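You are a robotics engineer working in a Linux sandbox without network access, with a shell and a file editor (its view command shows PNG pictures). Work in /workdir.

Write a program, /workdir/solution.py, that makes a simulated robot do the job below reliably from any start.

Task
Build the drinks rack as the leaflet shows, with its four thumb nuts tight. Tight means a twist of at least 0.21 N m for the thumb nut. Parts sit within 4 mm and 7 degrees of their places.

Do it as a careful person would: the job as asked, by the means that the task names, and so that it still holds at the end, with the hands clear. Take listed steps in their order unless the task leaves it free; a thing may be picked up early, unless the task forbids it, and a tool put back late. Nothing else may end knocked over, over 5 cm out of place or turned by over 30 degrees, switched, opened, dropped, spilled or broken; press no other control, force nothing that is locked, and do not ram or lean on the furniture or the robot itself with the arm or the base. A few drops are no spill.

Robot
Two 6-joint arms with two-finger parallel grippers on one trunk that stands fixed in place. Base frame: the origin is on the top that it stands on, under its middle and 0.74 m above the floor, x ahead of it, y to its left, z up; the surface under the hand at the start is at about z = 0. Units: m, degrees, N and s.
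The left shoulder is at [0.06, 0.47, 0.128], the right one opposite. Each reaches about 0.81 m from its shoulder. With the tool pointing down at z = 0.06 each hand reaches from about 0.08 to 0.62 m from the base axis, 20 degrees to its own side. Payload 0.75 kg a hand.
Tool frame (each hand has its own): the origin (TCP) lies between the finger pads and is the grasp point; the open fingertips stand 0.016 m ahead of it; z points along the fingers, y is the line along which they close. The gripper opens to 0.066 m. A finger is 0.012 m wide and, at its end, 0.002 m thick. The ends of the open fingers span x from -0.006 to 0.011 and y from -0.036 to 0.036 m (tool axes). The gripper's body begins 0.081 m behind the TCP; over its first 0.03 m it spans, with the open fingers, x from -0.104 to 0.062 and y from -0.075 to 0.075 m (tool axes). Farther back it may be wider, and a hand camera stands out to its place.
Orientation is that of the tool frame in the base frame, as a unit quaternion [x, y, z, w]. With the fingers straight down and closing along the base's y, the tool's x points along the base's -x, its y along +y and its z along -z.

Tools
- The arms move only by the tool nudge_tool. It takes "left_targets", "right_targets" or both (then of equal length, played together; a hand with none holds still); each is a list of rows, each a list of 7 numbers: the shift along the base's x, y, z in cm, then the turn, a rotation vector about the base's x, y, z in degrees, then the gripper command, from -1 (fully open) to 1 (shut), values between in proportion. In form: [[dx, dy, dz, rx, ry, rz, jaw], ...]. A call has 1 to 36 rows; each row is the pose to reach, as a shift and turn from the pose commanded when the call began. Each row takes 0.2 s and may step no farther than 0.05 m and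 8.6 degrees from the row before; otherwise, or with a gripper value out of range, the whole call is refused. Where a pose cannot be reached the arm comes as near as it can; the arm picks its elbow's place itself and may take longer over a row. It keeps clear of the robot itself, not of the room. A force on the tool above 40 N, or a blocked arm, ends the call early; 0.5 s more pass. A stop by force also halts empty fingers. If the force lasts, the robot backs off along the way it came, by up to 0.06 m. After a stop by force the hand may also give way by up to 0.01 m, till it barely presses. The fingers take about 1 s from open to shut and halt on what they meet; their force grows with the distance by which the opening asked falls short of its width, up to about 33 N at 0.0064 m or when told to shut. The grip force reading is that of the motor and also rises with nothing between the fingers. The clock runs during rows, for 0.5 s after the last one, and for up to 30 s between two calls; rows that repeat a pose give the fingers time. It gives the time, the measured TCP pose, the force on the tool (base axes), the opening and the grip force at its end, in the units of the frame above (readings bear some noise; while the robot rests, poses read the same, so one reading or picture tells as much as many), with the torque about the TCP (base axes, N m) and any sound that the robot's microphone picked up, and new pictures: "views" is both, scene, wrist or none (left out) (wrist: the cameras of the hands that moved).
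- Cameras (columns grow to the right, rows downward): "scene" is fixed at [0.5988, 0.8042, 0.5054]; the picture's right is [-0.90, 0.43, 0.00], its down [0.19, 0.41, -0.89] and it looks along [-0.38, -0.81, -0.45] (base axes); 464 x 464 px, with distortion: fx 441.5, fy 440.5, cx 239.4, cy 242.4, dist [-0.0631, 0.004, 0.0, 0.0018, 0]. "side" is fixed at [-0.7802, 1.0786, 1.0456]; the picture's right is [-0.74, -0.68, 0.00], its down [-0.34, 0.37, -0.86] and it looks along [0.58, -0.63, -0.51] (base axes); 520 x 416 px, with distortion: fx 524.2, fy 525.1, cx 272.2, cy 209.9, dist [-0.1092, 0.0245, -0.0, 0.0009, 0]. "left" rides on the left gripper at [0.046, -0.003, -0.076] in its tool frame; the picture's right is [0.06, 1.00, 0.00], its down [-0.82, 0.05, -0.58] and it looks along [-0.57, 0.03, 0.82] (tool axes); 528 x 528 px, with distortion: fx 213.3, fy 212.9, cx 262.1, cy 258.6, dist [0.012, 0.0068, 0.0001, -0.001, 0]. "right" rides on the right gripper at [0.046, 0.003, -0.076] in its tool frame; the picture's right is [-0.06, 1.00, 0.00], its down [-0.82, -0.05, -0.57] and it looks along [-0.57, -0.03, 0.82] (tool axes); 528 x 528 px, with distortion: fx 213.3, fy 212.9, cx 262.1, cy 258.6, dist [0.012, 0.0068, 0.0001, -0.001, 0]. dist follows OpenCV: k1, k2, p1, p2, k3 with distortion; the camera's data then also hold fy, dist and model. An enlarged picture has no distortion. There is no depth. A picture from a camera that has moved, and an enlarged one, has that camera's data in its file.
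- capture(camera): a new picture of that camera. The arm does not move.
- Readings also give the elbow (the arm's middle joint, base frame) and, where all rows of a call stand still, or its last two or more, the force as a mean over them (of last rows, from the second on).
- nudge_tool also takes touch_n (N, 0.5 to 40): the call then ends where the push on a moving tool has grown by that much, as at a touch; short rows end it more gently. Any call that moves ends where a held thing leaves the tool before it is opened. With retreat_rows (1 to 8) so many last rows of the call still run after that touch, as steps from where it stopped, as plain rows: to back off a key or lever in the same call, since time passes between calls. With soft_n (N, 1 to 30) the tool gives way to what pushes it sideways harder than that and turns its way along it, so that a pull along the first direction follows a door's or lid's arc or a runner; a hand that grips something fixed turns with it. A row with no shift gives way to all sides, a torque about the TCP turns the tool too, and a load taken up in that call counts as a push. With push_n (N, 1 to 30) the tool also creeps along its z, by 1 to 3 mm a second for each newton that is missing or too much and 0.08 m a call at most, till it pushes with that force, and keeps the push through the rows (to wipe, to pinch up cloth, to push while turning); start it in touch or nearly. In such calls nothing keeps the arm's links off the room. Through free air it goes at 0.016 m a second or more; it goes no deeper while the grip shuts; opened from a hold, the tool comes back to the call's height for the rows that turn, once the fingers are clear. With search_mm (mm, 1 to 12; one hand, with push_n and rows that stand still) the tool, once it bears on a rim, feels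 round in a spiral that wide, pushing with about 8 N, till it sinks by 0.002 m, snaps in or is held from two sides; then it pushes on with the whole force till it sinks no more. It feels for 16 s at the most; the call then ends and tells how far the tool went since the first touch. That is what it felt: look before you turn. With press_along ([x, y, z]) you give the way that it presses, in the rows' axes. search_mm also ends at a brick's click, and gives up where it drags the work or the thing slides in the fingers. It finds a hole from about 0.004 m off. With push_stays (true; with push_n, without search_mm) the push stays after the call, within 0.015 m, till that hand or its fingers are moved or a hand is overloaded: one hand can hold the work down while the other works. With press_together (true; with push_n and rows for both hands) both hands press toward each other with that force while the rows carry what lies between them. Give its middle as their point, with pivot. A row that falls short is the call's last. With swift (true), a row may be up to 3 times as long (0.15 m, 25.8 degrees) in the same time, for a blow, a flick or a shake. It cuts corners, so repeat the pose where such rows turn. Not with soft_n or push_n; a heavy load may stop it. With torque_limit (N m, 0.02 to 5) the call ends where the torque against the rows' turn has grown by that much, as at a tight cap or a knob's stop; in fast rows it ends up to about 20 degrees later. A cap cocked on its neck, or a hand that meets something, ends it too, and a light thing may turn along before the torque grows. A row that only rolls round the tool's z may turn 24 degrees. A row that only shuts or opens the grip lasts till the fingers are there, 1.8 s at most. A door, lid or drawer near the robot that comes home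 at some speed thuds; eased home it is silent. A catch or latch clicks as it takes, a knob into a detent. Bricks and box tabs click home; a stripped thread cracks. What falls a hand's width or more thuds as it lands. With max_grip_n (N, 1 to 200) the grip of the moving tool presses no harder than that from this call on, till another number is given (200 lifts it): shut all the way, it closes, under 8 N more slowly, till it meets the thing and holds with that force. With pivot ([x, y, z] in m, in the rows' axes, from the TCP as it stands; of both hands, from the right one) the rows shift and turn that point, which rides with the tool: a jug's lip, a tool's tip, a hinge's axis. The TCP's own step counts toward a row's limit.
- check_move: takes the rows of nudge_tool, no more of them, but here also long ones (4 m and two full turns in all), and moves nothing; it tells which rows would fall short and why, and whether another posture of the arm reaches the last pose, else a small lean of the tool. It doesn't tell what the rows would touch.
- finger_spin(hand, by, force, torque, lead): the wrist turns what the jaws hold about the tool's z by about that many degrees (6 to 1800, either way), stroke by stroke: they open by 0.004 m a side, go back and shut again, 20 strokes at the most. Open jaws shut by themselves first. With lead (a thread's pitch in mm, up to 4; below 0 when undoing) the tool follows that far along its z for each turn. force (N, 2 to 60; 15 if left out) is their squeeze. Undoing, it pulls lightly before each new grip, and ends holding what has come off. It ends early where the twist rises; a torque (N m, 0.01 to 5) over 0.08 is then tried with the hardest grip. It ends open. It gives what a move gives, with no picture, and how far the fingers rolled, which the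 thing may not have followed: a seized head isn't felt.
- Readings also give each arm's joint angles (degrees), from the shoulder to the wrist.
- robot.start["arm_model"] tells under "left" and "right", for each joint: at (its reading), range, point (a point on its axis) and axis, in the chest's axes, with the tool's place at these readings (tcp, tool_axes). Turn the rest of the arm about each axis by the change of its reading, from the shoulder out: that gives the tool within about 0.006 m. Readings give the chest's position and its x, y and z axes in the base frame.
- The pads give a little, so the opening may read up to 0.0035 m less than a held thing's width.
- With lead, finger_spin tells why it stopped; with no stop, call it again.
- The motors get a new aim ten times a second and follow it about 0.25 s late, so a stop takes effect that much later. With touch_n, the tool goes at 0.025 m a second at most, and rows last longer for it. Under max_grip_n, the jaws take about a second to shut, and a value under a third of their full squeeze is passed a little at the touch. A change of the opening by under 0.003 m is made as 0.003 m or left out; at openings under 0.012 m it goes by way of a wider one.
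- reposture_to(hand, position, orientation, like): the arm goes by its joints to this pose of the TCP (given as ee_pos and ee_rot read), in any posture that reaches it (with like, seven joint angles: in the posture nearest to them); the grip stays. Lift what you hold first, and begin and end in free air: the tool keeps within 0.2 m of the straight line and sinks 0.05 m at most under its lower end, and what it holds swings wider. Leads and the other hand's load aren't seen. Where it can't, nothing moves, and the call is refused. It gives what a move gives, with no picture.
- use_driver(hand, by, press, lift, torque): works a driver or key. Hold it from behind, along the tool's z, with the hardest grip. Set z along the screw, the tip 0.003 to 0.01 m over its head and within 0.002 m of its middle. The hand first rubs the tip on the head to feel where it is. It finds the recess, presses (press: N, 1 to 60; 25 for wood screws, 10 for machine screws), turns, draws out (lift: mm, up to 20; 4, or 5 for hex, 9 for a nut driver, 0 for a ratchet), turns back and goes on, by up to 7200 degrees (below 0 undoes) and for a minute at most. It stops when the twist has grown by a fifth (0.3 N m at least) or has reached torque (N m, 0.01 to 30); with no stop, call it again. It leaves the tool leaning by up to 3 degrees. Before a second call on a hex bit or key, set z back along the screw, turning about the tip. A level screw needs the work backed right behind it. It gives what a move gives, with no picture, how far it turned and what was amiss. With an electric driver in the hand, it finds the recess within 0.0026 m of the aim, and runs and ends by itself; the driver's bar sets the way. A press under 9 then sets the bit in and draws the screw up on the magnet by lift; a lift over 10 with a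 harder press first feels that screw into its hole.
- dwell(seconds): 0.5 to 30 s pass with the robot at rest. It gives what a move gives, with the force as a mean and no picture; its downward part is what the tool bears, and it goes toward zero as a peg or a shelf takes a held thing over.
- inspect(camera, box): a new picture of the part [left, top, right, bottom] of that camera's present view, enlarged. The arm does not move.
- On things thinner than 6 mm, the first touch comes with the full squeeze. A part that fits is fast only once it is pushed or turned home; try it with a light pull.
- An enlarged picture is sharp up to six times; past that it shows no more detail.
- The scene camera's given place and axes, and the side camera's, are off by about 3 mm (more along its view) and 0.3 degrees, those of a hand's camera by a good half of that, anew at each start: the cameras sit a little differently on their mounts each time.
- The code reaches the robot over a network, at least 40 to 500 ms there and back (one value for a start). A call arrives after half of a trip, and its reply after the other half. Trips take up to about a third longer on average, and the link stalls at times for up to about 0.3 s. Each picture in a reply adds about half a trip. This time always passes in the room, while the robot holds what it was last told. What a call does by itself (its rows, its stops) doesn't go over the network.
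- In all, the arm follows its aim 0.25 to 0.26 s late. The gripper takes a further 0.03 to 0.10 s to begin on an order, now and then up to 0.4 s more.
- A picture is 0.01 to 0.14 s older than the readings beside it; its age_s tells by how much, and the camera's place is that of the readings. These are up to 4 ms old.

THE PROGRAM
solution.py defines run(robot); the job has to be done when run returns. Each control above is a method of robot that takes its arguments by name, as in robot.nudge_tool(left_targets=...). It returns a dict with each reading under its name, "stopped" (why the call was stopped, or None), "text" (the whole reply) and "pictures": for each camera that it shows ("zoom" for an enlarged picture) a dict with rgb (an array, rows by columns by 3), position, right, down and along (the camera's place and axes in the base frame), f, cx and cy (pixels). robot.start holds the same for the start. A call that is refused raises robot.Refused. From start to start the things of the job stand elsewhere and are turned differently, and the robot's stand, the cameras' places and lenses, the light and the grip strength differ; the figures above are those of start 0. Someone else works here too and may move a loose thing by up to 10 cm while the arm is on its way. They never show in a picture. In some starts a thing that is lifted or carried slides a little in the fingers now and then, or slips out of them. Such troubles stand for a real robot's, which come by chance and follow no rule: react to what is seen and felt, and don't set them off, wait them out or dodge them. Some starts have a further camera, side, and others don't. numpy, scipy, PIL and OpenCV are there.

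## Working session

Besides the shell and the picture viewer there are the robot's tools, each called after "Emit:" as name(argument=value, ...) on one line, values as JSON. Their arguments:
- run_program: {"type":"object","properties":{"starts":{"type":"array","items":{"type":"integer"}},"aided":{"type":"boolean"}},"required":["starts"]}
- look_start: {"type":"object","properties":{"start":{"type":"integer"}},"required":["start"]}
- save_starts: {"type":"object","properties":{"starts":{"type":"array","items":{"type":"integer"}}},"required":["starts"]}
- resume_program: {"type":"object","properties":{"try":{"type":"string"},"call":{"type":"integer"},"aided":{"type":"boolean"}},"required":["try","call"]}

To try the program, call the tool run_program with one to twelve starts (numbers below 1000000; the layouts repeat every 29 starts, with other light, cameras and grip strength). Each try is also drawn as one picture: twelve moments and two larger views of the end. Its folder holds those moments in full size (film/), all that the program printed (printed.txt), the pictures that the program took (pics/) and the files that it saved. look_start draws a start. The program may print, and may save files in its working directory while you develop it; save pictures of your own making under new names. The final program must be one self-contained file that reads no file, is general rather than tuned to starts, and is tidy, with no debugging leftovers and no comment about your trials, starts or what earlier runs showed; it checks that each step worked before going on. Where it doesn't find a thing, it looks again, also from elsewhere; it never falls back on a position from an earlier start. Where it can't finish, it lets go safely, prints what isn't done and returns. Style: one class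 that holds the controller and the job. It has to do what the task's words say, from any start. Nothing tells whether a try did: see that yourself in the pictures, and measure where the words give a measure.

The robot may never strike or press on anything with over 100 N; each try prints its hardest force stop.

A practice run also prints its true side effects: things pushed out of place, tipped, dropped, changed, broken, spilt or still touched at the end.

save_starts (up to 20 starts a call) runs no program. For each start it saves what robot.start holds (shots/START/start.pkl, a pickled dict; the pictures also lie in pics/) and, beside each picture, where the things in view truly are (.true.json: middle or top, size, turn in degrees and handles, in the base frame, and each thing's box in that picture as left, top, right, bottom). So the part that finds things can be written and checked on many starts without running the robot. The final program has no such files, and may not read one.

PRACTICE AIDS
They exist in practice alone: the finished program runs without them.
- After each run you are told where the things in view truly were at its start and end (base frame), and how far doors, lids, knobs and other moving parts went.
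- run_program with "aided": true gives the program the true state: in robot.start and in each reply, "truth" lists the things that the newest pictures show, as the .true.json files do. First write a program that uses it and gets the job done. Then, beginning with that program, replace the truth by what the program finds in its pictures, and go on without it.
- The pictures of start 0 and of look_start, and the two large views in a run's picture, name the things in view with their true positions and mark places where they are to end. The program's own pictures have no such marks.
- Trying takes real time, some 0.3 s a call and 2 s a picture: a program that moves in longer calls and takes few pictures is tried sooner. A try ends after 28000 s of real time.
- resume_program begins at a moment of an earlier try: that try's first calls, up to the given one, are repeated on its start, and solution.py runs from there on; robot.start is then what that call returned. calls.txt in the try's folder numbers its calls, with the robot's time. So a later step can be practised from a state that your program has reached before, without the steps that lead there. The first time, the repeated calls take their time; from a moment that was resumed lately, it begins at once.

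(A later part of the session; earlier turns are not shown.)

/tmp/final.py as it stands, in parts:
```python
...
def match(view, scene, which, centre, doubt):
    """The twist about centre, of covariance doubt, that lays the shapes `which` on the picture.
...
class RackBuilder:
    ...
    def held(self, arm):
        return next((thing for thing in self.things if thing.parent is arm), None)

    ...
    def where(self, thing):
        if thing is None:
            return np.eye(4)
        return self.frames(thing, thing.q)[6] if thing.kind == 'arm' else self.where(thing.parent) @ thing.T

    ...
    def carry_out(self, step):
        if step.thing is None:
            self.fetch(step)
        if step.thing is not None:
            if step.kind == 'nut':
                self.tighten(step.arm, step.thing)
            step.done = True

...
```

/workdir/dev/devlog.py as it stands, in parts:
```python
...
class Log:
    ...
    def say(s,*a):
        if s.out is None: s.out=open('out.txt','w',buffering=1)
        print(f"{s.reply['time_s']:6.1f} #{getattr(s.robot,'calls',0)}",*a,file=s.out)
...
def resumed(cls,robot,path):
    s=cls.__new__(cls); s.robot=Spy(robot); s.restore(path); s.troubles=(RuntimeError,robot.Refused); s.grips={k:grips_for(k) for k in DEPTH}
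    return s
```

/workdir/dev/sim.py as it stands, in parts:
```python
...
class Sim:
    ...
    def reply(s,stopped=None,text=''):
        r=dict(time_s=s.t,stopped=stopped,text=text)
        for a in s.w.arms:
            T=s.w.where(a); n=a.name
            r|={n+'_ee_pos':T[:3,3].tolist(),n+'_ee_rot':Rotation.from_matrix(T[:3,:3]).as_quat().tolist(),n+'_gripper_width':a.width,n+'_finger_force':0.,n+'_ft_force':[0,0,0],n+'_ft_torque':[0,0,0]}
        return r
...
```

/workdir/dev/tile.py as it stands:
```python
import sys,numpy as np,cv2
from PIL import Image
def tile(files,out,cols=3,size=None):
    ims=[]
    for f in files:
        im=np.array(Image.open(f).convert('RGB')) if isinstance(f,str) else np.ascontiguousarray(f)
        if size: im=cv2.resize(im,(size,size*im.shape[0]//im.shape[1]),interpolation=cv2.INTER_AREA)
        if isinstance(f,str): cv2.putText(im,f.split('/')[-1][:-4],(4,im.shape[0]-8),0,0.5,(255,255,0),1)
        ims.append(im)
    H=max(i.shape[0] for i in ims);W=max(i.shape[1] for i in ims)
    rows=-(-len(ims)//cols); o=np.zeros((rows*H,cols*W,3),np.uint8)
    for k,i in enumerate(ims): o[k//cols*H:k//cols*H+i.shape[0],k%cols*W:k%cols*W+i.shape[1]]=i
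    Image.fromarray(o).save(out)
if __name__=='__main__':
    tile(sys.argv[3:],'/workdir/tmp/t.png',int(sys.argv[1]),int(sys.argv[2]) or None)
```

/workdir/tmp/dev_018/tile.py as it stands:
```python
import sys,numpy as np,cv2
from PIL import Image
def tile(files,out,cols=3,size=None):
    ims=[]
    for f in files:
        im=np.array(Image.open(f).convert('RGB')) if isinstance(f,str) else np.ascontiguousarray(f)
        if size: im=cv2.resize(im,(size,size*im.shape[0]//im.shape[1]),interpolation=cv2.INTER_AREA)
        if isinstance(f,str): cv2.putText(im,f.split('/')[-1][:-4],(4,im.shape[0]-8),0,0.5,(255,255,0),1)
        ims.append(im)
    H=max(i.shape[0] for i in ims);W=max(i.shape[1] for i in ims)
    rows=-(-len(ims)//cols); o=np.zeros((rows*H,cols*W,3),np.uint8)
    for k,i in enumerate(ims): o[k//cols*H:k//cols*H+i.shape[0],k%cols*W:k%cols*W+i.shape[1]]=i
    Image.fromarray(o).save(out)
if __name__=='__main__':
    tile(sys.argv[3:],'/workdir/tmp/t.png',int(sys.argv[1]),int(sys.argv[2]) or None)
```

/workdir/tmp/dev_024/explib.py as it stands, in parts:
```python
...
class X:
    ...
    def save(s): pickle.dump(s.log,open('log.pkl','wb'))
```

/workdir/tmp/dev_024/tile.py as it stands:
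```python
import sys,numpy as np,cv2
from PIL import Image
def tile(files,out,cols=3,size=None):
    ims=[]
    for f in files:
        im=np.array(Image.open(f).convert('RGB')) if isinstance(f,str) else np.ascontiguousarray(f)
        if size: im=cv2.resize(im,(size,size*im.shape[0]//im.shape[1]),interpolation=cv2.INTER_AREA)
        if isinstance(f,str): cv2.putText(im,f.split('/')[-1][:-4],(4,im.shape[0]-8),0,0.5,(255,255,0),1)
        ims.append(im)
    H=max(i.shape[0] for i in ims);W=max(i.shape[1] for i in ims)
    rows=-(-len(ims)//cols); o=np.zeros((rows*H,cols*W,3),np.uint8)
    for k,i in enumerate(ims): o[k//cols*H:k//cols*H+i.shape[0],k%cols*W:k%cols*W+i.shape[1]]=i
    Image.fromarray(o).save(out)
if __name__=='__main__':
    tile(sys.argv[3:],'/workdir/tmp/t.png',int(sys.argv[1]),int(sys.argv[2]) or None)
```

```bash
cd /workdir; sed -n '/PLAN nut/,$p' runs/025_start14/out.txt | cut -c1-150 | sed -n 18,48p;  sed -n '/PLAN nut/,$p' runs/025_start8/out.txt | cut -c1-150 | grep -E "pic.*nut" | sed -n 7,26p
```

```text
 561.9 #437   pic122 left deck score 0.40 n 332 surprise 2.4 [ 0.43 -1.57 -0.22  0.21 -0.15 -0.07] REJECT
 561.9 #437   pic122 left nut score 0.96 n 146 surprise 3.1 [ 1.12 -3.02  1.77 -0.06  0.08 -0.19] 
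 561.9 #437   placed [-1.05  0.67 -2.23  0.02 -0.11  0.16]
 565.2 #440   pic123 left nut score 0.88 n 150 surprise 1.9 [ 0.01  1.82 -0.94 -0.41  0.26  0.07] 
 571.0 #444   SCREW height 5.27 miss [ 0.6  -0.53  0.84 -0.16 -0.26 -0.05] 0.0262
 573.0 #445   REPLY left stopped in row 7 (left hand): the torque grew by the amount asked; the commanded pose is now the measured one []
 574.5 #446     roll 49.3 [-1.93 -0.1   0.85] 0.0262 [0.02, -0.02, -0.08]
 578.0 #449   pic124 left nut score 0.73 n 199 surprise 2.0 [-1.21  0.7   1.29  0.11 -0.15 -0.17] 
 581.4 #452   SCREW height 4.73 miss [-1.1   0.67  0.17  0.18 -0.35  0.03] 0.0262
 590.4 #453     roll 65.0 [-0.75  0.56  0.01] 0.0262 [-0.15, 0.0, 0.13]
 595.2 #457   pic125 left nut score 0.78 n 199 surprise 0.5 [-0.08 -0.24  0.5   0.05 -0.06  0.02] 
 597.9 #459   SCREW height 4.26 miss [-0.44  0.12 -0.63 -0.42  0.27  0.04] 0.0262
 605.8 #461     roll 289.0 [ 2.36  1.46 -1.27] 0.0262 [0.03, -0.06, 0.04]
 611.9 #465   pic126 left nut score 0.01 n 145 surprise 0.5 [ 0.05  0.37 -0.08  0.05  0.   -0.02] REJECT
 611.9 #465 TROUBLE a nut is not on its stud
 617.2 #470   pic127 left nut score 0.05 n 146 surprise 0.5 [ 1.14  1.08  0.67 -0.    0.25 -0.32] REJECT
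 617.2 #470 TROUBLE a nut is not on its stud
 618.3 #472   pic128 left nut score 0.05 n 142 surprise 0.8 [ 2.74 -0.3   0.26 -0.14  0.41 -0.32] REJECT
 618.3 #472 TROUBLE a nut is not on its stud
 619.4 #474   pic129 left nut score 0.08 n 135 surprise 0.8 [ 3.29 -0.59  0.03 -0.19  0.53 -0.4 ] REJECT
 619.4 #474 TROUBLE a nut is not on its stud
 620.5 #476   pic130 left nut score 0.90 n 148 surprise 4.0 [-19.7  -14.64  -8.72  -1.29  -2.73   4.82] 
 625.3 #478   SCREW height 2.77 miss [ 0.78  1.17 -1.72  0.17  0.42  0.09] 0.0262
 632.1 #480     roll 289.1 [ 1.81  2.15 -1.87] 0.0262 [0.15, 0.01, 0.12]
 638.2 #484   pic131 left nut score 0.01 n 150 surprise 0.2 [ 0.04  0.17  0.02  0.   -0.01  0.01] REJECT
 638.2 #484 TROUBLE a nut is not on its stud
 643.9 #489   pic132 left nut score 0.07 n 147 surprise 0.9 [ 2.64  0.91  0.67  0.01  0.28 -0.51] REJECT
 643.9 #489 TROUBLE a nut is not on its stud
 645.0 #491   pic133 left nut score 0.10 n 139 surprise 2.0 [-8.34 -4.01 -2.33 -0.3  -0.87  1.88] REJECT
 645.0 #491 TROUBLE a nut is not on its stud
 646.1 #493   pic134 left nut score 0.08 n 146 surprise 2.8 [ -9.62 -11.34  -5.67  -0.04  -1.8    3.32] REJECT
 644.9 #434   pic124 left nut score 0.83 n 150 surprise 0.8 [-0.33 -0.15  0.07 -0.46 -0.31 -0.1 ] 
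 661.2 #443   pic125 left nut score 0.79 n 200 surprise 1.9 [ 1.59 -0.01  0.58 -0.   -0.23 -0.32] 
 678.1 #451   pic126 left nut score 0.68 n 200 surprise 1.1 [ 0.39  0.33  0.78 -0.21  0.28  0.21] 
 690.5 #459   pic127 left nut score 0.76 n 202 surprise 0.8 [ 0.15  0.7  -0.1   0.16 -0.08  0.01] 
 710.6 #467   pic128 left nut score 0.70 n 199 surprise 0.8 [ 0.4  -0.12  0.31  0.37  0.1   0.04] 
 728.5 #475   pic129 left nut score 0.66 n 199 surprise 1.4 [ 0.54 -0.29  1.24 -0.09  0.    0.03] 
 746.7 #483   pic130 left nut score 0.67 n 200 surprise 0.8 [ 0.05 -0.46  0.73 -0.04  0.   -0.01] 
 763.3 #491   pic131 left nut score 0.69 n 199 surprise 1.3 [-0.62 -0.09  0.71  0.08  0.09  0.12] 
 774.6 #498   pic132 left nut score 0.71 n 200 surprise 0.8 [-0.51  0.32  0.31 -0.04  0.08  0.06] 
 791.4 #506   pic133 left nut score 0.69 n 199 surprise 0.8 [ 0.63 -0.13  0.34  0.1  -0.06 -0.05] 
 808.8 #514   pic134 left nut score 0.23 n 203 surprise 0.7 [-0.45 -0.03  0.15 -0.1   0.12  0.1 ] REJECT
 815.1 #519   pic135 left nut score 0.80 n 148 surprise 3.2 [-7.73 -6.71 -2.46 -0.64 -1.    2.03] 
 835.1 #529   pic136 left nut score 0.21 n 161 surprise 0.5 [ 0.38 -0.21 -0.11  0.04 -0.01 -0.01] REJECT
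 841.2 #534   pic137 left nut score 0.80 n 140 surprise 3.2 [-9.65 -4.27 -0.95 -0.   -0.75  2.08] 
 860.5 #543   pic138 left nut score 0.65 n 201 surprise 1.0 [ 0.4  -0.53 -0.68  0.36  0.09  0.03] 
 880.6 #552   pic139 left nut score 0.05 n 180 surprise 0.6 [-0.07  0.44 -0.03  0.01  0.   -0.02] REJECT
 886.8 #557   pic140 left nut score 0.02 n 146 surprise 1.1 [-0.03  2.54  1.43 -0.02  0.25 -0.37] REJECT
 888.1 #559   pic141 left nut score 0.06 n 155 surprise 0.6 [-0.38  1.83  1.13 -0.06  0.17 -0.19] REJECT
 889.6 #561   pic142 left nut score 0.03 n 181 surprise 0.6 [-1.66  1.31  1.01  0.    0.02 -0.  ] REJECT
 891.0 #563   pic143 left nut score 0.04 n 192 surprise 0.5 [-1.59  0.85  0.55  0.06 -0.04  0.01] REJECT
```

```bash
cd /workdir; ls runs/025_start14 | grep -v fit | tr '\n' ' '; ls runs/025_start14/pics | tail -5; sed -n 457,470p runs/025_start14/calls.txt | cut -c1-200;  python3 dev/tile.py 3 480 runs/025_start14/fit12[3-7].jpg runs/025_start14/fit130.jpg
```

```text
calls.txt film film.png out.txt pics printed.txt solution.py state111.pkl state141.pkl state181.pkl state210.pkl state236.pkl state266.pkl state291.pkl state324.pkl state408.pkl state493.pkl state76.pkl 538_zoom.png
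540_zoom.json
540_zoom.png
542_zoom.json
542_zoom.png
457 595.3 s inspect
458 596.1 s nudge_tool
459 597.9 s nudge_tool
460 602.9 s nudge_tool
461 605.8 s nudge_tool
462 607.6 s nudge_tool
463 609.9 s nudge_tool
464 611.9 s nudge_tool
465 611.9 s inspect
466 613.8 s nudge_tool
467 615.1 s nudge_tool
468 616.3 s nudge_tool
469 617.2 s nudge_tool
470 617.3 s inspect
```

View /workdir/tmp/t.png

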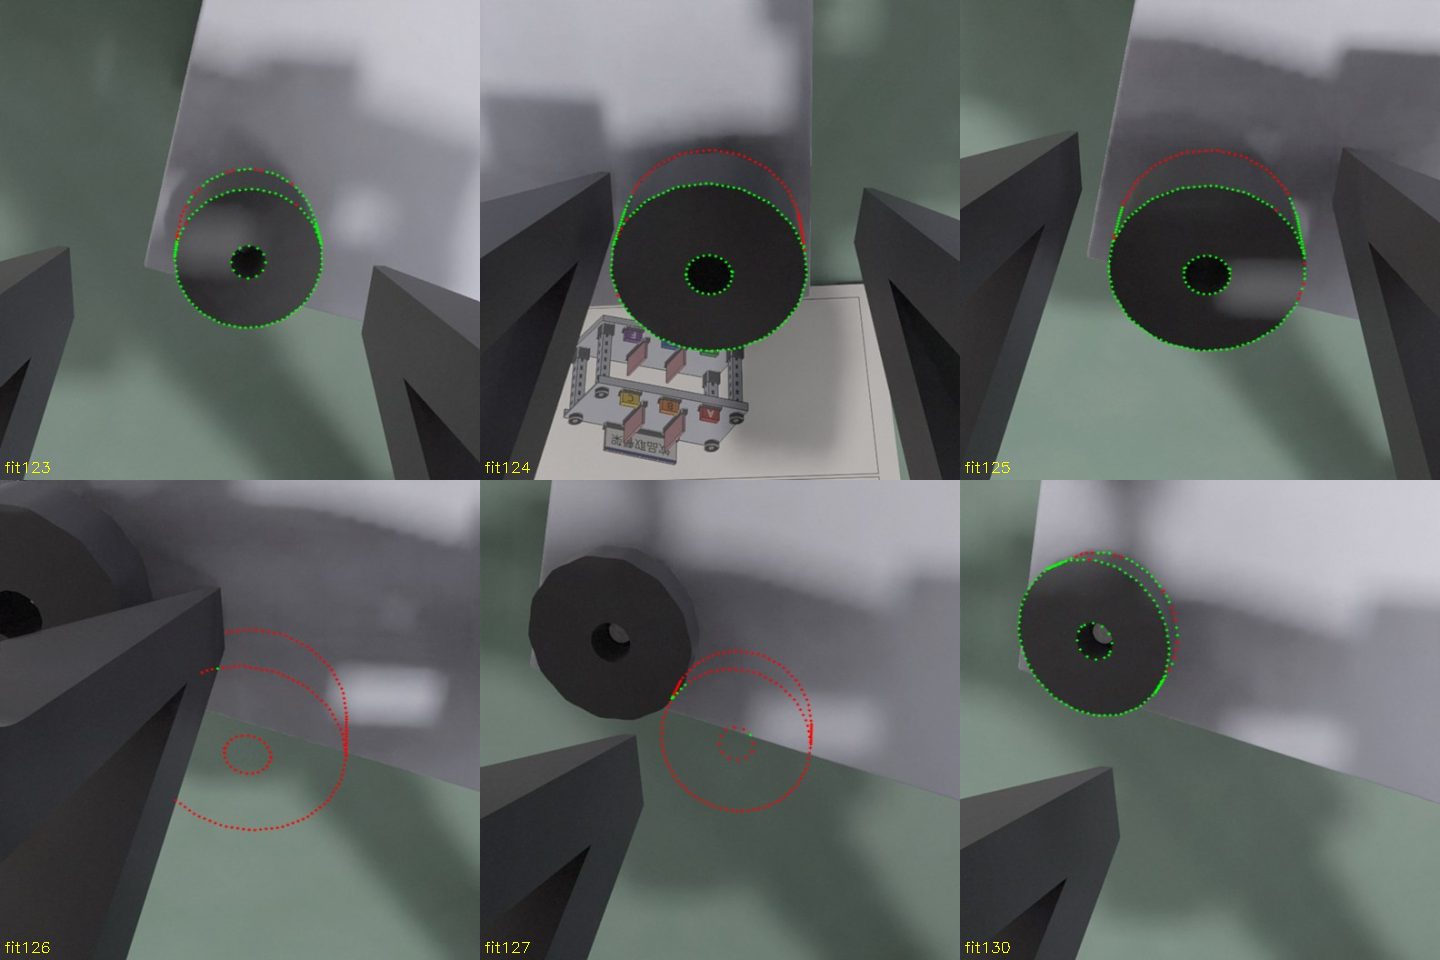

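```bash
cd /workdir; for k in 6 9 2 8; do echo "== $k"; sed -n '/PLAN deck/,/PLAN nut/p' runs/025_start$k/out.txt | grep -v -E "post score|REJECT.*post" | cut -c1-150 | head -22; done; sed -n '/PLAN nut/,$p' runs/025_start4/out.txt | head -24 | cut -c1-150
```

```text
== 6
 526.1 #312 PLAN deck left tilt 30 0.012 2.1 False [396.77 252.74   0.04] [308.3  -69.66 153.02]
 536.8 #315   pic93 left deck score 0.85 n 836 surprise 0.6 [ 0.32  0.64  0.29  0.02  0.07 -0.04] 
 536.8 #315   TRUTH deck est-true [ 2.53 -5.18  0.07] yaw -0.6 tilt 0.0 0
 539.7 #317   pic94 left deck score 0.86 n 900 surprise 0.2 [-0.05  0.2   0.26 -0.02 -0.02 -0.01] 
 539.7 #317   TRUTH deck est-true [ 2.56 -4.91  0.08] yaw -0.6 tilt 0.0 0
 544.0 #320   lined up [-0.24 -0.85 -0.74 -0.06 -0.06  0.03]
 547.3 #322   gripped 0.0117 23.9 [ 0.07 -0.22  0.93  0.02  0.02  0.05]
 550.5 #324   REPLY left stopped in row 3 (left hand): the held thing left the tool; the commanded pose is now the measured one []
 552.4 #325 TROUBLE the deck slipped out of the fingers
 561.3 #331   peak base 0.66043824 0.39400000000000046 0.2480000000000009 92.0
 561.3 #331   pic95 left deck score 0.74 n 1106 surprise 1.2 [ 2.1   2.56  3.7  -0.02  1.81 -1.25] 
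 561.3 #331   pic95 left deck score 0.52 n 1152 surprise 1.3 [ 2.21  2.86  3.98 -0.02  1.78 -1.25] 
 561.3 #331   pic95 left deck score 0.74 n 1106 surprise 1.2 [ 2.1   2.56  3.7  -0.02  1.81 -1.25] 
 561.3 #331 PLAN deck left tilt 30 0.012 3.5 False [392.51 252.77  -0.  ] [308.39 -69.76 153.02]
 565.9 #333   pic96 left deck score 0.84 n 825 surprise 0.5 [-0.05  0.36  0.13  0.01 -0.02 -0.  ] 
 565.9 #333   TRUTH deck est-true [ 2.52 -5.1   0.04] yaw -0.8 tilt 0.0 0
 568.8 #335   pic97 left deck score 0.07 n 918 surprise 1.1 [-2.    0.49  1.33 -0.17 -0.17 -0.06] REJECT
 568.8 #335 TROUBLE the deck is not where it was
 572.2 #337   peak base 0.6119559 0.4500000000000005 0.22800000000000087 92.0
 572.2 #337   pic98 left deck score 0.79 n 992 surprise 1.1 [ 0.71  0.75  1.52 -0.05  2.01 -1.35] 
 572.2 #337   pic98 left deck score 0.52 n 1061 surprise 1.1 [ 0.73  0.9   1.53 -0.04  2.01 -1.35] 
 572.2 #337   pic98 left deck score 0.79 n 992 surprise 1.1 [ 0.71  0.75  1.52 -0.05  2.01 -1.35] 
== 9
 473.2 #322 PLAN deck left tilt 10 0.012 0.8 False [359.98 285.39   0.02] [357.6   -9.94 153.  ]
 481.6 #325   pic94 left deck score 0.81 n 803 surprise 1.1 [-0.38  0.   -0.77  0.08  0.   -0.02] 
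 481.6 #325   TRUTH deck est-true [-4.95  5.14  0.11] yaw 0.6 tilt 0.1 0
 483.8 #327   pic95 left deck score 0.86 n 824 surprise 0.5 [-0.05  0.26 -0.05  0.03 -0.06 -0.01] 
 483.8 #327   TRUTH deck est-true [-5.    5.33  0.18] yaw 0.5 tilt 0.1 0
 487.0 #330   lined up [ 0.72 -0.25 -1.45  0.09 -0.1   0.16]
 489.6 #332   gripped 0.0118 32.8 [ 0.25 -0.27  0.31 -0.18 -0.17  0.34]
 492.1 #335   pic96 left deck score 0.86 n 745 surprise 0.5 [ 0.1  -0.55 -0.38  0.31  0.16  0.3 ] 
 492.1 #335   TRUTH deck est-true [-5.07  5.71  0.48] yaw 0.7 tilt 1.4 1
 492.1 #335   in hand [ 0.27 -0.    0.18 -0.28  0.15  0.15]
 501.1 #337   REPLY left stopped in row 1 (left hand): the held thing left the tool; the commanded pose is now the measured one ['heard: thud, thud']
 502.7 #338 TROUBLE the deck slipped out of the fingers
 514.9 #344   pic97 left base score 0.66 n 483 surprise 1.5 [-2.57 -0.46 -0.65  0.1   0.27 -0.32] 
 514.9 #344   pic97 left tray score 0.85 n 275 surprise 0.3 [-0.13 -0.29 -0.5  -0.01 -0.13  0.11] 
 514.9 #344   peak base 0.45145756 0.49800000000000055 0.024000000000000687 4.0
 514.9 #344   pic97 left deck score 0.16 n 601 surprise 2.4 [-8.68  0.84  1.17 -0.01 -3.86  2.67] 
 514.9 #344   pic97 left deck score 0.23 n 588 surprise 3.2 [-15.65   1.29   1.74  -0.01  -3.84   2.66] 
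 518.9 #346   pic98 left base score 0.74 n 548 surprise 1.1 [-0.94 -0.68 -0.38  0.12 -0.06 -0.08] 
 518.9 #346   pic98 left tray score 0.83 n 299 surprise 0.1 [ 0.08  0.1   0.02 -0.01  0.01 -0.  ] 
 518.9 #346   peak base 0.47786233 0.5020000000000006 0.01600000000000068 176.0
 518.9 #346   pic98 left deck score 0.25 n 448 surprise 3.1 [-17.52  -1.4   -1.47  -0.06   2.23  -1.53] 
 518.9 #346   pic98 left deck score 0.20 n 431 surprise 2.8 [-14.99  -1.49  -1.66  -0.06   2.27  -1.57] 
== 2
 581.7 #373 PLAN deck left tilt -10 0.012 0.7 False [373.1  299.62   0.04] [364.24 -10.04 152.98]
 590.8 #376   pic125 left deck score 0.75 n 906 surprise 1.0 [-0.12  0.49 -0.3   0.12 -0.01 -0.07] 
 590.8 #376   TRUTH deck est-true [0.84 5.19 0.11] yaw 0.8 tilt 0.1 0
 593.7 #378   pic126 left deck score 0.06 n 812 surprise 1.3 [-0.07  1.8   0.89  0.04  1.84 -3.85] REJECT
 593.7 #378 TROUBLE the deck is not where it was
 602.0 #383   pic127 left base score 0.75 n 608 surprise 0.5 [ 0.24  0.31  0.3   0.04 -0.05 -0.01] 
 602.0 #383   pic127 left tray score 0.83 n 278 surprise 0.4 [-0.   -0.54 -0.02  0.02 -0.11  0.15] 
 602.0 #383   peak base 0.6591092 0.3460000000000004 0.2480000000000009 88.0
 602.0 #383   pic127 left deck score 0.71 n 934 surprise 0.6 [ 0.76  2.38  1.67 -0.01  0.49 -0.69] 
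 602.0 #383   pic127 left deck score 0.50 n 889 surprise 0.6 [ 0.78  2.38  1.62 -0.01  0.51 -0.7 ] 
 602.0 #383   pic127 left deck score 0.71 n 934 surprise 0.6 [ 0.76  2.38  1.67 -0.01  0.49 -0.69] 
 602.0 #383 PLAN deck left tilt 10 0.012 0.9 False [347.39 245.36   0.  ] [364.7  -10.64 152.98]
 612.7 #386   pic128 left deck score 0.78 n 778 surprise 0.7 [-0.04 -0.17 -0.51  0.02  0.06  0.15] 
 612.7 #386   TRUTH deck est-true [2.4  4.   0.05] yaw 0.8 tilt 0.1 0
 615.5 #388   pic129 left deck score 0.82 n 745 surprise 0.4 [ 0.06  0.02 -0.22 -0.02  0.01  0.01] 
 615.5 #388   TRUTH deck est-true [2.28 3.89 0.1 ] yaw 0.8 tilt 0.2 0
 619.5 #391   lined up [-0.06  0.22  0.29  0.08 -0.12  0.38]
 622.6 #393   gripped 0.0115 27.8 [ 0.4   1.   -0.64 -0.09 -0.03 -0.16]
 625.5 #396   pic130 left deck score 0.78 n 664 surprise 1.4 [ 0.64 -1.7  -0.77  0.18  0.41  0.18] 
 625.5 #396   TRUTH deck est-true [ 2.23  4.67 -0.09] yaw 0.8 tilt 1.3 1
 625.5 #396   in hand [ 2.77  0.29 -0.71 -0.42  0.11 -0.09]
 644.7 #400   pic131 right base score 0.73 n 416 surprise 0.8 [ 0.99  0.27  0.31 -0.01  0.04  0.09] 
== 8
 510.9 #343 PLAN deck left tilt -10 0.012 0.9 False [379.5  290.52   0.03] [368.7  -16.18 153.01]
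 519.7 #346   pic103 left deck score 0.76 n 897 surprise 1.1 [ 0.42 -0.02 -0.59  0.14  0.05 -0.04] 
 519.7 #346   TRUTH deck est-true [ 9.67 -1.31  0.12] yaw -0.2 tilt 0.1 0
 522.4 #348   pic104 left deck score 0.05 n 793 surprise 1.2 [-2.67 -1.18 -0.62 -0.01 -0.73  1.51] REJECT
 522.4 #348 TROUBLE the deck is not where it was
 529.9 #353   pic105 left base score 0.74 n 612 surprise 0.5 [-0.1   0.27  0.51  0.05  0.03  0.  ] 
 529.9 #353   pic105 left tray score 0.84 n 270 surprise 0.8 [-0.09 -1.17 -0.04  0.06 -0.17  0.22] 
 529.9 #353   peak base 0.7134522 0.4340000000000005 0.32000000000000095 92.0
 529.9 #353   pic105 left deck score 0.75 n 990 surprise 0.7 [-0.34 -0.23 -0.45  0.01 -0.6   0.93] 
 529.9 #353   pic105 left deck score 0.43 n 940 surprise 0.7 [-0.34 -0.2  -0.44  0.01 -0.59  0.9 ] 
 529.9 #353   pic105 left deck score 0.75 n 990 surprise 0.7 [-0.34 -0.23 -0.45  0.01 -0.6   0.93] 
 529.9 #353 PLAN deck left tilt 20 0.012 1.2 False [433.43 320.3    0.01] [368.81 -17.24 153.01]
 540.0 #356   pic106 left deck score 0.79 n 804 surprise 1.2 [ 0.11  0.61 -0.32 -0.04 -0.1  -0.07] 
 540.0 #356   TRUTH deck est-true [10.02 -1.71  0.11] yaw -0.1 tilt 0.0 0
 542.6 #358   pic107 left deck score 0.77 n 836 surprise 0.3 [-0.23  0.13 -0.07  0.02 -0.05 -0.02] 
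 542.6 #358   TRUTH deck est-true [10.2  -1.66  0.15] yaw -0.1 tilt 0.1 0
 546.3 #361   lined up [ 1.47 -0.19  0.14 -0.02 -0.17  0.08]
 550.0 #365   lined up [0.74 1.27 0.19 0.06 0.22 0.15]
 553.8 #369   lined up [ 0.78 -0.09  0.72  0.05 -0.3   0.38]
 556.6 #371   gripped 0.0117 30.4 [ 0.16  0.37 -0.55  0.05 -0.06 -0.06]
 559.2 #374   pic108 left deck score 0.82 n 714 surprise 1.3 [-0.29  0.2   0.71 -0.09  0.56  0.33] 
 559.2 #374   TRUTH deck est-true [ 9.73 -1.12 -0.14] yaw 0.2 tilt 1.2 1
 519.5 #365 PLAN nut left tilt 0 0.028 0.0 False [473.55 414.38   0.  ] [412.04 131.02 177.65]
 529.5 #368   pic105 left nut score 0.79 n 140 surprise 1.6 [ 0.86 -1.41 -0.04 -0.16 -4.    5.53] 
 531.9 #370   pic106 left nut score 0.90 n 146 surprise 1.0 [ 0.04 -0.09  0.56 -0.12 -0.24  0.41] 
 534.8 #373   lined up [ 1.39 -0.55 -0.26  0.    0.    0.1 ]
 538.6 #377   lined up [-0.5   0.29 -0.66  0.12 -0.   -0.01]
 541.3 #379   gripped 0.0264 32.7 [-1.37  0.2  -0.44  0.13  0.23 -0.13]
 543.4 #382   pic107 left nut score 0.94 n 139 surprise 0.6 [-0.14 -0.2   0.06 -0.69 -0.03  0.32] 
 543.4 #382   in hand [-1.24 -0.11 -0.3  -0.2  -0.92  0.27]
 545.3 #383   REPLY left stopped in row 6 (left hand): the held thing left the tool; the commanded pose is now the measured one []
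 547.0 #384 TROUBLE the nut slipped out of the fingers
 554.2 #391   pic109 left nut score 0.87 n 89 surprise 1.2 [-0.01 -0.03  0.61 -0.29 -1.81  2.71] 
 554.2 #391     cover 0.87 1.0 [474.58 413.59   0.  ]
 554.2 #391   pic109 left nut score 0.87 n 89 surprise 1.2 [-0.01 -0.03  0.61 -0.29 -1.81  2.71] 
 554.2 #391 FOUND nut [474.9  413.62  -0.12] 1.0
 554.2 #391 PLAN nut left tilt 0 0.028 0.0 False [97.94 80.25 -0.11] [411.69 131.38 177.68]
 562.7 #393   pic110 left nut score 0.84 n 140 surprise 2.4 [-0.54 -0.33  1.8  -0.06  0.88 -1.38] 
 564.8 #395   pic111 left nut score 0.78 n 146 surprise 0.9 [-0.04 -0.35  0.2  -0.2  -0.91  1.29] 
 567.8 #398   lined up [-0.67 -0.12  0.51 -0.17  0.13 -0.02]
 570.4 #400   gripped 0.0262 32.8 [-0.73  0.2  -0.1  -0.42  0.08  0.29]
 572.5 #403   pic112 left nut score 0.88 n 137 surprise 0.9 [-0.2   1.24  0.84 -0.95 -0.52 -0.08] 
 572.5 #403   in hand [-1.48 -0.07 -0.13  0.4  -0.56  0.22]
 579.6 #405   pic113 left deck score 0.91 n 137 surprise 1.0 [ 0.42  0.11 -0.78 -0.02  0.05 -0.09] 
 579.6 #406   pic114 left nut score 0.89 n 139 surprise 0.8 [-0.08 -1.51  2.15  0.43 -0.04  0.03] 
 579.6 #406   in hand [-1.51 -0.12  2.49  0.44 -0.12  0.27]
```

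```bash
cd /workdir; cat > dev/slides.py <<'EOF'
import re,sys,glob,numpy as np
for d in sys.argv[1:]:
    ev=[];kind=None;n=0;carry=0
    for l in open(d+'/out.txt'):
        m=re.match(r'\s*([\d.]+) #(\d+)\s+(.*)',l)
        if not m: continue
        t=float(m[1]); r=m[3]
        if r.startswith('PLAN'): kind=r.split()[1]; tilt=r.split()[4]
        if r.startswith('gripped'): t0=t; last=np.zeros(6); n+=1; k=0
        if r.startswith('in hand') and not r.startswith('in hand 2'):
            v=np.array(re.search(r'\[(.*)\]',r)[1].split(),float); k+=1
            if np.linalg.norm((v-last)[:3])>5: ev.append(f'{kind}#{n} t={t0:.0f}+{t-t0:.0f} look{k} {np.round((v-last)[[0,2,4]],0)}')
            last=v
        if 'left the tool' in r: ev.append(f'{kind}#{n} t={t0:.0f}+{t-t0:.0f} OUT')
    print(d,n,'grips:','; '.join(ev))
EOF
python3 dev/slides.py runs/025_start* runs/018_start* runs/024_start3
```

```text
runs/025_start0 19 grips: post#7 t=327+3 look1 [ 8. 27.  0.]; post#8 t=369+3 look1 [ 0. 10.  0.]
runs/025_start1 14 grips: nut#11 t=590+261 OUT
runs/025_start10 13 grips: 
runs/025_start11 1 grips: 
runs/025_start12 13 grips: divider#5 t=254+9 look1 [-3.  4. -7.]; deck#10 t=490+16 look2 [-1.  7.  0.]
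runs/025_start13 14 grips: nut#11 t=600+193 OUT; nut#12 t=852+265 OUT; nut#12 t=852+281 OUT; nut#12 t=852+304 OUT; nut#12 t=852+326 OUT; nut#14 t=1292+265 OUT; nut#14 t=1292+287 OUT; nut#14 t=1292+309 OUT; nut#14 t=1292+333 OUT
runs/025_start14 11 grips: 
runs/025_start2 11 grips: post#9 t=552+4 look1 [-1. -5. -0.]
runs/025_start4 12 grips: deck#10 t=480+17 look2 [-1.  7. -1.]; nut#11 t=541+4 OUT
runs/025_start6 12 grips: deck#10 t=547+3 OUT; nut#12 t=664+325 OUT; nut#12 t=664+352 OUT; nut#12 t=664+378 OUT; nut#12 t=664+442 OUT; nut#12 t=664+470 OUT
runs/025_start8 11 grips: green#1 t=106+2 look1 [ 0.  9. -0.]; divider#4 t=222+19 look1 [ 1.  5. -1.]; nut#11 t=620+252 OUT
runs/025_start9 10 grips: post#6 t=314+28 look3 [15. 13. -0.]; post#8 t=406+10 look2 [-2.  6.  1.]; post#8 t=406+24 look3 [ 2. -5. -1.]; deck#10 t=490+12 OUT
runs/018_start0 10 grips: divider#4 t=184+13 look2 [-0.  6. -3.]
runs/018_start3 10 grips: post#7 t=338+3 look1 [ 5. 14.  0.]; post#8 t=381+3 look1 [ 2. 27. -2.]
runs/018_start7 3 grips: 
runs/018_start9 5 grips: divider#4 t=196+30 look6 [10. 14.  4.]; divider#5 t=249+15 look3 [-1.  5. -3.]
runs/024_start3 12 grips: 
```

```bash
cd /workdir; ls runs/025_start9/film; sed -n 333,339p runs/025_start9/calls.txt; python3 dev/tile.py 2 700 runs/025_start9/fit097.jpg runs/025_start9/fit098.jpg
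```

```text
00_0s.png
01_53s.png
02_115s.png
03_159s.png
04_251s.png
05_393s.png
06_611s.png
07_795s.png
08_981s.png
09_1148s.png
10_1416s.png
11_1685s.png
333 490.9 s nudge_tool
334 492.1 s nudge_tool
335 492.2 s inspect
336 500.4 s nudge_tool
337 501.1 s nudge_tool
338 502.7 s dwell
339 504.7 s nudge_tool
```

View /workdir/runs/025_start9/film.png

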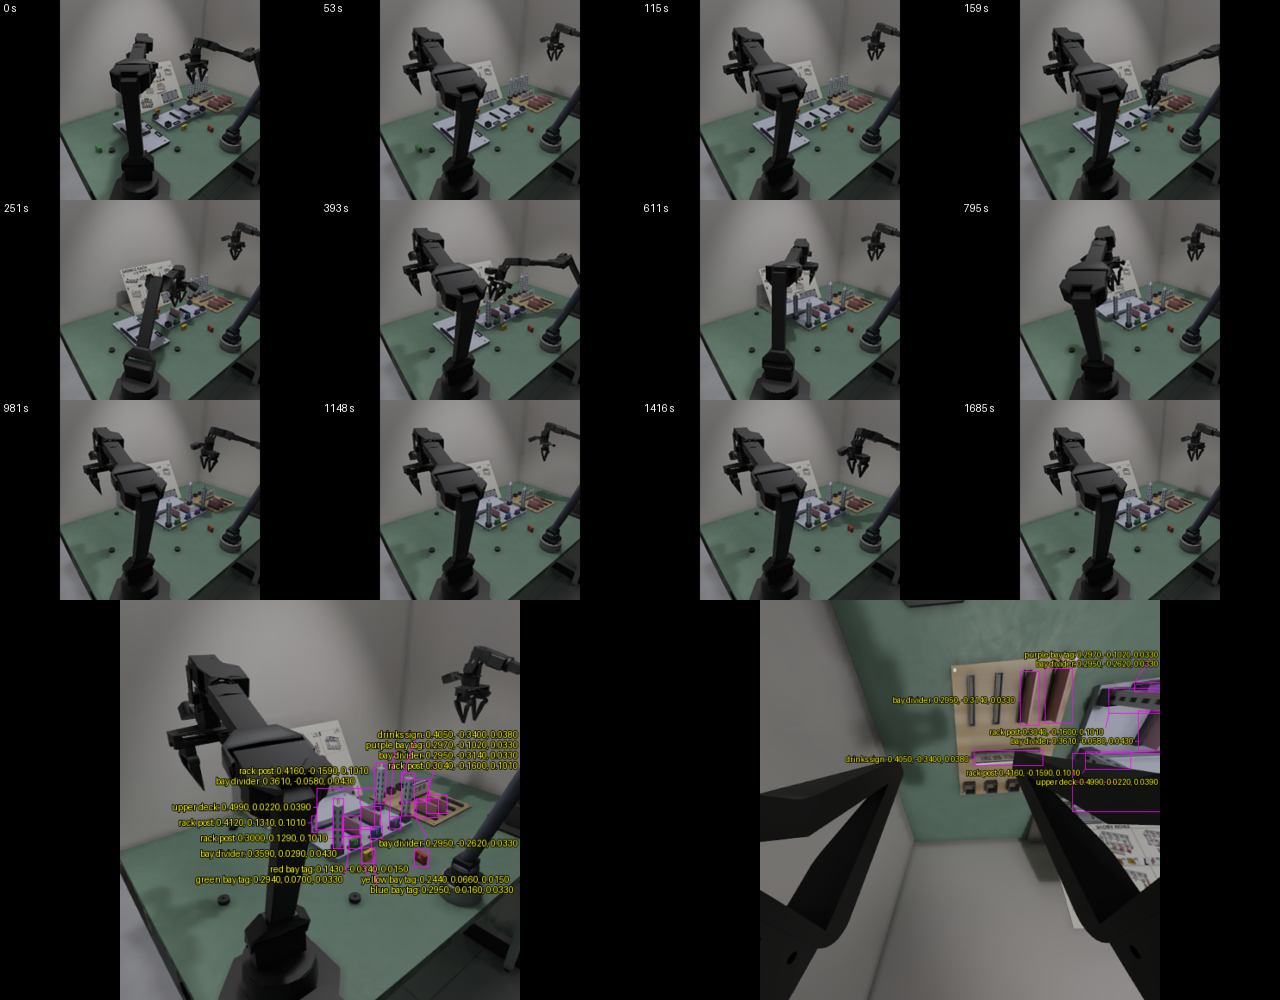

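```bash
cd /workdir; head -3 runs/025_start9/calls.txt; ls runs/025_start9/*.pkl; cat > /tmp/tail.py <<'EOF'
def run(robot):
    s=resumed(X,robot,'/workdir/runs/025_start9/state322.pkl')
    play=s.play
    def watched(arm,aims,**k):
        if s.held(arm) is None or len(aims)<20: return play(arm,aims,**k)
        for i in range(0,len(aims),4):
            try: ok=play(arm,aims[i:i+4],**k)
            finally:
                r=s.robot.capture(camera='scene'); Image.fromarray(r['pictures']['scene']['rgb']).save(f'w{i:02d}.png')
                s.say('W',i,s.where(arm)[:3,3]*1000,[(t['centre'],t['yaw'],t['tilt']) for t in r['truth'] if 'deck' in t['name']],s.reply['left_ft_force'])
        return ok
    s.play=watched
    try: s.carry_out(s.steps[9])
    except Exception: s.say(traceback.format_exc())
EOF
python3 dev/build.py debug /tmp/tail.py
```

```text
1 0.8 s reposture_to
2 5.7 s nudge_tool
3 6.5 s reposture_to
runs/025_start9/state107.pkl
runs/025_start9/state133.pkl
runs/025_start9/state172.pkl
runs/025_start9/state203.pkl
runs/025_start9/state231.pkl
runs/025_start9/state264.pkl
runs/025_start9/state297.pkl
runs/025_start9/state322.pkl
runs/025_start9/state68.pkl
runs/025_start9/state872.pkl
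```

Emit:
resume_program(try="025_start9", call=322, aided=true)

```text
start 9: the program ran to its end; ended at 562 s after 82 calls; force stops 0; side effects: none; picture: runs/026_start9/film.png
truly, at the start (base frame, m): upper deck middle [0.365, 0.28, 0.015], turned 0.0 degrees; rack post middle [0.495, -0.253, 0.091], turned -90.0 degrees; bay divider middle [0.295, -0.262, 0.033], turned -90.0 degrees; rack post middle [0.495, -0.311, 0.091], turned -90.0 degrees; bay divider middle [0.295, -0.314, 0.033], turned -90.0 degrees; rack post middle [0.495, -0.369, 0.091], turned -90.0 degrees; bay divider middle [0.295, -0.366, 0.033], turned -90.0 degrees; rack post middle [0.495, -0.427, 0.091], turned -90.0 degrees; bay divider middle [0.295, -0.418, 0.033], turned -90.0 degrees; red bay tag middle [0.143, -0.034, 0.015], turned -9.0 degrees; orange bay tag middle [0.482, 0.064, 0.015], turned -86.0 degrees; yellow bay tag middle [0.244, 0.066, 0.015], turned -88.0 degrees; green bay tag middle [0.371, 0.5, 0.015], turned -166.0 degrees; blue bay tag middle [0.505, -0.076, 0.015], turned 164.0 degrees; purple bay tag middle [0.113, -0.293, 0.015], turned 117.0 degrees; drinks sign middle [0.405, -0.34, 0.038], turned -90.0 degrees
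truly, at the end (base frame, m): upper deck middle [0.36, -0.021, 0.177], turned -90.0 degrees; rack post middle [0.304, 0.13, 0.101], turned -1.0 degrees; bay divider middle [0.295, -0.262, 0.033], turned -90.0 degrees; rack post middle [0.416, 0.13, 0.101], turned 90.0 degrees; bay divider middle [0.295, -0.314, 0.033], turned -90.0 degrees; rack post middle [0.304, -0.162, 0.101], turned 0.0 degrees; bay divider middle [0.362, -0.058, 0.043], turned -90.0 degrees; rack post middle [0.416, -0.162, 0.101], turned -90.0 degrees; bay divider middle [0.362, 0.028, 0.043], turned -90.0 degrees; red bay tag middle [0.143, -0.034, 0.015], turned -9.0 degrees; orange bay tag middle [0.482, 0.064, 0.015], turned -86.0 degrees; yellow bay tag middle [0.244, 0.066, 0.015], turned -88.0 degrees; green bay tag middle [0.297, 0.07, 0.033], turned 90.0 degrees; blue bay tag middle [0.297, -0.016, 0.033], turned -90.0 degrees; purple bay tag middle [0.297, -0.101, 0.033], turned 90.0 degrees; drinks sign middle [0.405, -0.34, 0.038], turned -90.0 degrees
```

```bash
cd /workdir; cut -c1-190 runs/026_start9/out.txt | grep -v "post score" | head -90
```

```text
 473.2 #0 PLAN deck left tilt 10 0.012 0.8 False [359.98 285.39   0.02] [357.6   -9.94 153.  ]
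 481.2 #3   pic94 left deck score 0.82 n 807 surprise 1.2 [-0.37  0.04 -0.81  0.08 -0.01 -0.02] 
 481.2 #3   TRUTH deck est-true [-4.99  5.15  0.12] yaw 0.6 tilt 0.1 0
 483.4 #5   pic95 left deck score 0.85 n 806 surprise 0.5 [-0.03 -0.01 -0.31  0.04 -0.04 -0.01] 
 483.4 #5   TRUTH deck est-true [-5.02  4.98  0.18] yaw 0.5 tilt 0.1 0
 486.5 #8   lined up [ 0.26  0.04 -1.37  0.26 -0.08 -0.09]
 489.2 #10   gripped 0.0118 33.2 [ 0.19 -0.5  -0.7   0.07 -0.19 -0.33]
 491.6 #13   pic96 left deck score 0.85 n 743 surprise 0.5 [ 0.05 -0.39  0.2   0.2   0.27  0.16] 
 491.6 #13   TRUTH deck est-true [-4.91  5.16  0.3 ] yaw 1.0 tilt 1.1 1
 491.6 #13   in hand [-0.44 -0.01 -0.42 -0.29  0.29 -0.02]
 493.5 #15 W 0 [312.66 291.68 134.21] [([0.359, 0.284, 0.112], 0.0, 1)] [0.7, 0.5, -5.6]
 495.3 #17 W 4 [313.64 290.22 193.08] [([0.36, 0.282, 0.171], 0.0, 2)] [0.5, 0.2, -6.8]
 497.0 #19 W 8 [312.49 291.09 249.84] [([0.359, 0.283, 0.228], 0.0, 1)] [0.6, 1.3, -6.5]
 498.9 #21 W 12 [367.6  267.03 293.35] [([0.417, 0.25, 0.279], -8.0, 11)] [-3.1, 2.6, -6.5]
 500.7 #23 W 16 [418.65 255.67 348.27] [([0.467, 0.231, 0.345], -15.0, 22)] [-4.3, 2.1, -7.9]
 502.4 #25 W 20 [460.42 252.71 406.34] [([0.506, 0.223, 0.414], -23.0, 34)] [-4.1, 1.7, -8.9]
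 504.2 #27 W 24 [492.16 259.18 470.82] [([0.537, 0.222, 0.481], -34.0, 44)] [-5.2, 2.8, -10.2]
 506.0 #29 W 28 [498.82 220.33 463.64] [([0.538, 0.175, 0.471], -49.0, 43)] [-4.8, 3.1, -10.1]
 507.8 #31 W 32 [469.14 143.16 382.96] [([0.498, 0.092, 0.376], -62.0, 27)] [-6.7, 4.5, -10.8]
 509.7 #33 W 36 [421.81  77.44 307.23] [([0.436, 0.024, 0.285], -76.0, 12)] [-3.3, 4.9, -7.5]
 511.4 #35 W 40 [362.63  35.96 245.34] [([0.362, -0.013, 0.216], -89.0, 2)] [-0.5, 2.2, -3.8]
 512.8 #37 W 44 [356.84  32.95 236.89] [([0.355, -0.015, 0.206], -91.0, 3)] [-0.3, 1.2, -3.5]
 517.7 #39   pic97 right base score 0.73 n 410 surprise 0.5 [ 0.22  0.35  0.32 -0.02  0.02  0.02] 
 517.7 #39   pic97 right deck score 0.55 n 840 surprise 4.3 [-0.31 -8.63  5.02 -0.83 -0.63  0.36] REJECT
 517.7 #39   TRUTH deck est-true [-2.52  4.79  9.88] yaw 0.6 tilt 0.3 4
 517.7 #39   in hand [-0.44 -0.01 -0.42 -0.29  0.29 -0.02]
 517.7 #40   pic98 left deck score 0.68 n 748 surprise 3.1 [ 0.22 -8.79  8.12  0.36  0.18  0.08] 
 517.7 #40   in hand 2 [ 2.03  0.01 11.17 -0.44  0.66 -0.05]
 520.4 #42   pic99 right base score 0.75 n 402 surprise 0.3 [0.03 0.02 0.05 0.01 0.01 0.01] 
 520.4 #42   pic99 right deck score 0.57 n 838 surprise 1.6 [-0.38 -1.95  3.21 -1.77 -0.49 -0.91] REJECT
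 520.4 #42   TRUTH deck est-true [-2.93  5.03 -2.57] yaw 0.8 tilt 0.6 4
 520.4 #42   in hand [ 2.03  0.01 11.17 -0.44  0.66 -0.05]
 520.4 #43   pic100 left deck score 0.68 n 749 surprise 0.6 [ 0.04 -0.12  0.13  0.06  0.11  0.07] 
 520.4 #43   in hand 2 [ 2.04  0.01 11.27 -0.55  0.73 -0.06]
 524.9 #46   lined up [-0.27 -0.02  1.13 -0.14 -0.04 -0.03]
 526.4 #47   entered [ 0.26 -0.17  8.8   0.12  0.05 -0.18] [5.0, -10.2, -0.7]
 528.0 #48   seated [-1.17 -0.15  0.14 -0.07  0.35  0.34] [3.1, -3.7, -2.2]
 528.0 #49   pic101 right base score 0.74 n 354 surprise 1.2 [-0.01 -0.23 -0.31  0.01 -0.01  0.01] 
 528.0 #49   pic101 right deck score 0.77 n 861 surprise 2.2 [-0.47  2.42 -1.44 -0.53 -0.13  0.21] 
 528.0 #49   TRUTH deck est-true [-2.25  5.73 -1.15] yaw 0.6 tilt 0.3 1
 528.0 #49   in hand [ 1.06 -0.1   8.27 -0.85  0.36  0.1 ]
 528.0 #50   pic102 left deck score 0.82 n 753 surprise 1.9 [ 0.16  0.33 -1.17  0.07  0.22  0.13] 
 528.0 #50   in hand 2 [ 1.42 -0.1   7.16 -1.07  0.44  0.08]
 528.0 #50   short [-1.3  -0.56  3.55  0.52  0.01  0.28]
 531.5 #52   pic103 right base score 0.70 n 414 surprise 0.5 [-0.06 -0.08 -0.08 -0.   -0.01  0.02] 
 531.5 #52   pic103 right deck score 0.71 n 800 surprise 3.5 [-0.28 -2.03  2.07 -0.66 -0.42  0.41] 
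 531.5 #52   TRUTH deck est-true [-2.08  4.99 -1.92] yaw -0.6 tilt 0.7 3
 531.5 #52   in hand [ 0.59 -0.06  9.53 -1.32 -0.05  0.44]
 531.5 #53   pic104 left deck score 0.53 n 762 surprise 1.8 [ 0.01 -1.12 -0.02  0.27 -0.01  0.11] REJECT
 531.5 #53   in hand 2 [ 0.59 -0.06  9.53 -1.32 -0.05  0.44]
 533.8 #55   pic105 right base score 0.73 n 396 surprise 0.6 [-0.04 -0.09 -0.13 -0.   -0.    0.  ] 
 533.8 #55   pic105 right deck score 0.69 n 825 surprise 1.5 [ 0.54 -0.58 -0.6   0.19  0.06  0.52] 
 533.8 #55   TRUTH deck est-true [-2.38  5.51 -1.21] yaw -0.3 tilt 0.6 3
 533.8 #55   in hand [ 1.23 -0.06  9.35 -1.5   0.39  0.6 ]
 533.8 #56   pic106 left deck score 0.57 n 764 surprise 1.8 [ 0.   -0.48  0.45  0.26 -0.04  0.22] REJECT
 533.8 #56   in hand 2 [ 1.23 -0.06  9.35 -1.5   0.39  0.6 ]
 537.6 #59   lined up [ 0.34 -0.26  0.64 -0.02 -0.16 -0.  ]
 541.2 #63   lined up [ 0.8  -1.64 -0.05 -0.37 -0.17  0.06]
 544.8 #67   lined up [-0.12  0.23 -5.03  0.54  0.31  0.03]
 545.8 #68   entered [-0.47 -0.92 11.2  -0.25  0.03  0.04] [6.1, -8.4, -0.7]
 547.7 #69   seated [ 0.04 -0.87  9.56 -1.05 -0.48  0.08] [4.7, -7.2, 4.7]
 547.7 #70   pic107 right base score 0.73 n 350 surprise 0.6 [ 0.17 -0.05 -0.08  0.    0.02 -0.  ] 
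 547.7 #70   pic107 right deck score 0.59 n 869 surprise 2.8 [-0.12 -1.94  1.87 -0.12 -0.22  0.63] REJECT
 547.7 #70   TRUTH deck est-true [-2.65  3.94  0.77] yaw -0.3 tilt 1.2 3
 547.7 #70   in hand [ 1.21 -0.06  9.37 -1.5   0.39  0.6 ]
 547.7 #71   pic108 left deck score 0.57 n 717 surprise 1.3 [-0.14 -3.15  2.82  1.82 -0.    0.04] REJECT
 547.7 #71   in hand 2 [ 1.21 -0.06  9.37 -1.5   0.39  0.6 ]
 547.7 #71   short [ 0.02 -1.05  9.85 -1.16 -0.49  0.14]
 551.1 #73   pic109 right base score 0.67 n 412 surprise 0.2 [ 0.03 -0.02  0.03  0.01 -0.    0.  ] 
 551.1 #73   pic109 right deck score 0.35 n 919 surprise 2.0 [-3.17 -6.38  6.74 -4.9  -1.61 -3.29] REJECT
 551.1 #73   TRUTH deck est-true [-2.47  1.41  8.19] yaw -0.8 tilt 0.5 13
 551.1 #73   in hand [ 1.22 -0.06  9.35 -1.5   0.39  0.6 ]
 551.1 #74   pic110 left deck score 0.40 n 767 surprise 1.0 [ 0.29 -0.5   0.61  0.29  0.07  0.04] REJECT
 551.1 #74   in hand 2 [ 1.22 -0.06  9.35 -1.5   0.39  0.6 ]
 554.0 #76   pic111 right base score 0.72 n 398 surprise 0.3 [ 0.03 -0.02  0.07  0.02  0.   -0.01] 
 554.0 #76   pic111 right deck score 0.39 n 932 surprise 1.6 [-3.1  -6.95  6.86 -3.94 -1.32 -2.66] REJECT
 554.0 #76   TRUTH deck est-true [-2.54  1.85  6.99] yaw -0.7 tilt 0.4 11
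 554.0 #76   in hand [ 1.22 -0.07  9.32 -1.51  0.38  0.6 ]
 554.0 #77   pic112 left deck score 0.40 n 737 surprise 2.6 [  0.31 -12.43  11.96   3.97   0.32   0.18] REJECT
 554.0 #77   in hand 2 [ 1.22 -0.07  9.32 -1.51  0.38  0.6 ]
 558.6 #80   lined up [-0.5  -0.56  1.87 -0.11  0.16  0.06]
 560.1 #81   REPLY left stopped in row 2 (left hand): the held thing left the tool; the commanded pose is now the measured one []
 561.8 #82 Traceback (most recent call last):
  File "solution.py", line 1699, in run
    try: s.carry_out(s.steps[9])
         ~~~~~~~~~~~^^^^^^^^^^^^
  File "solution.py", line 1562, in carry_out
    self.fetch(step)
    ~~~~~~~~~~^^^^^^
  File "solution.py", line 1553, in fetch
```

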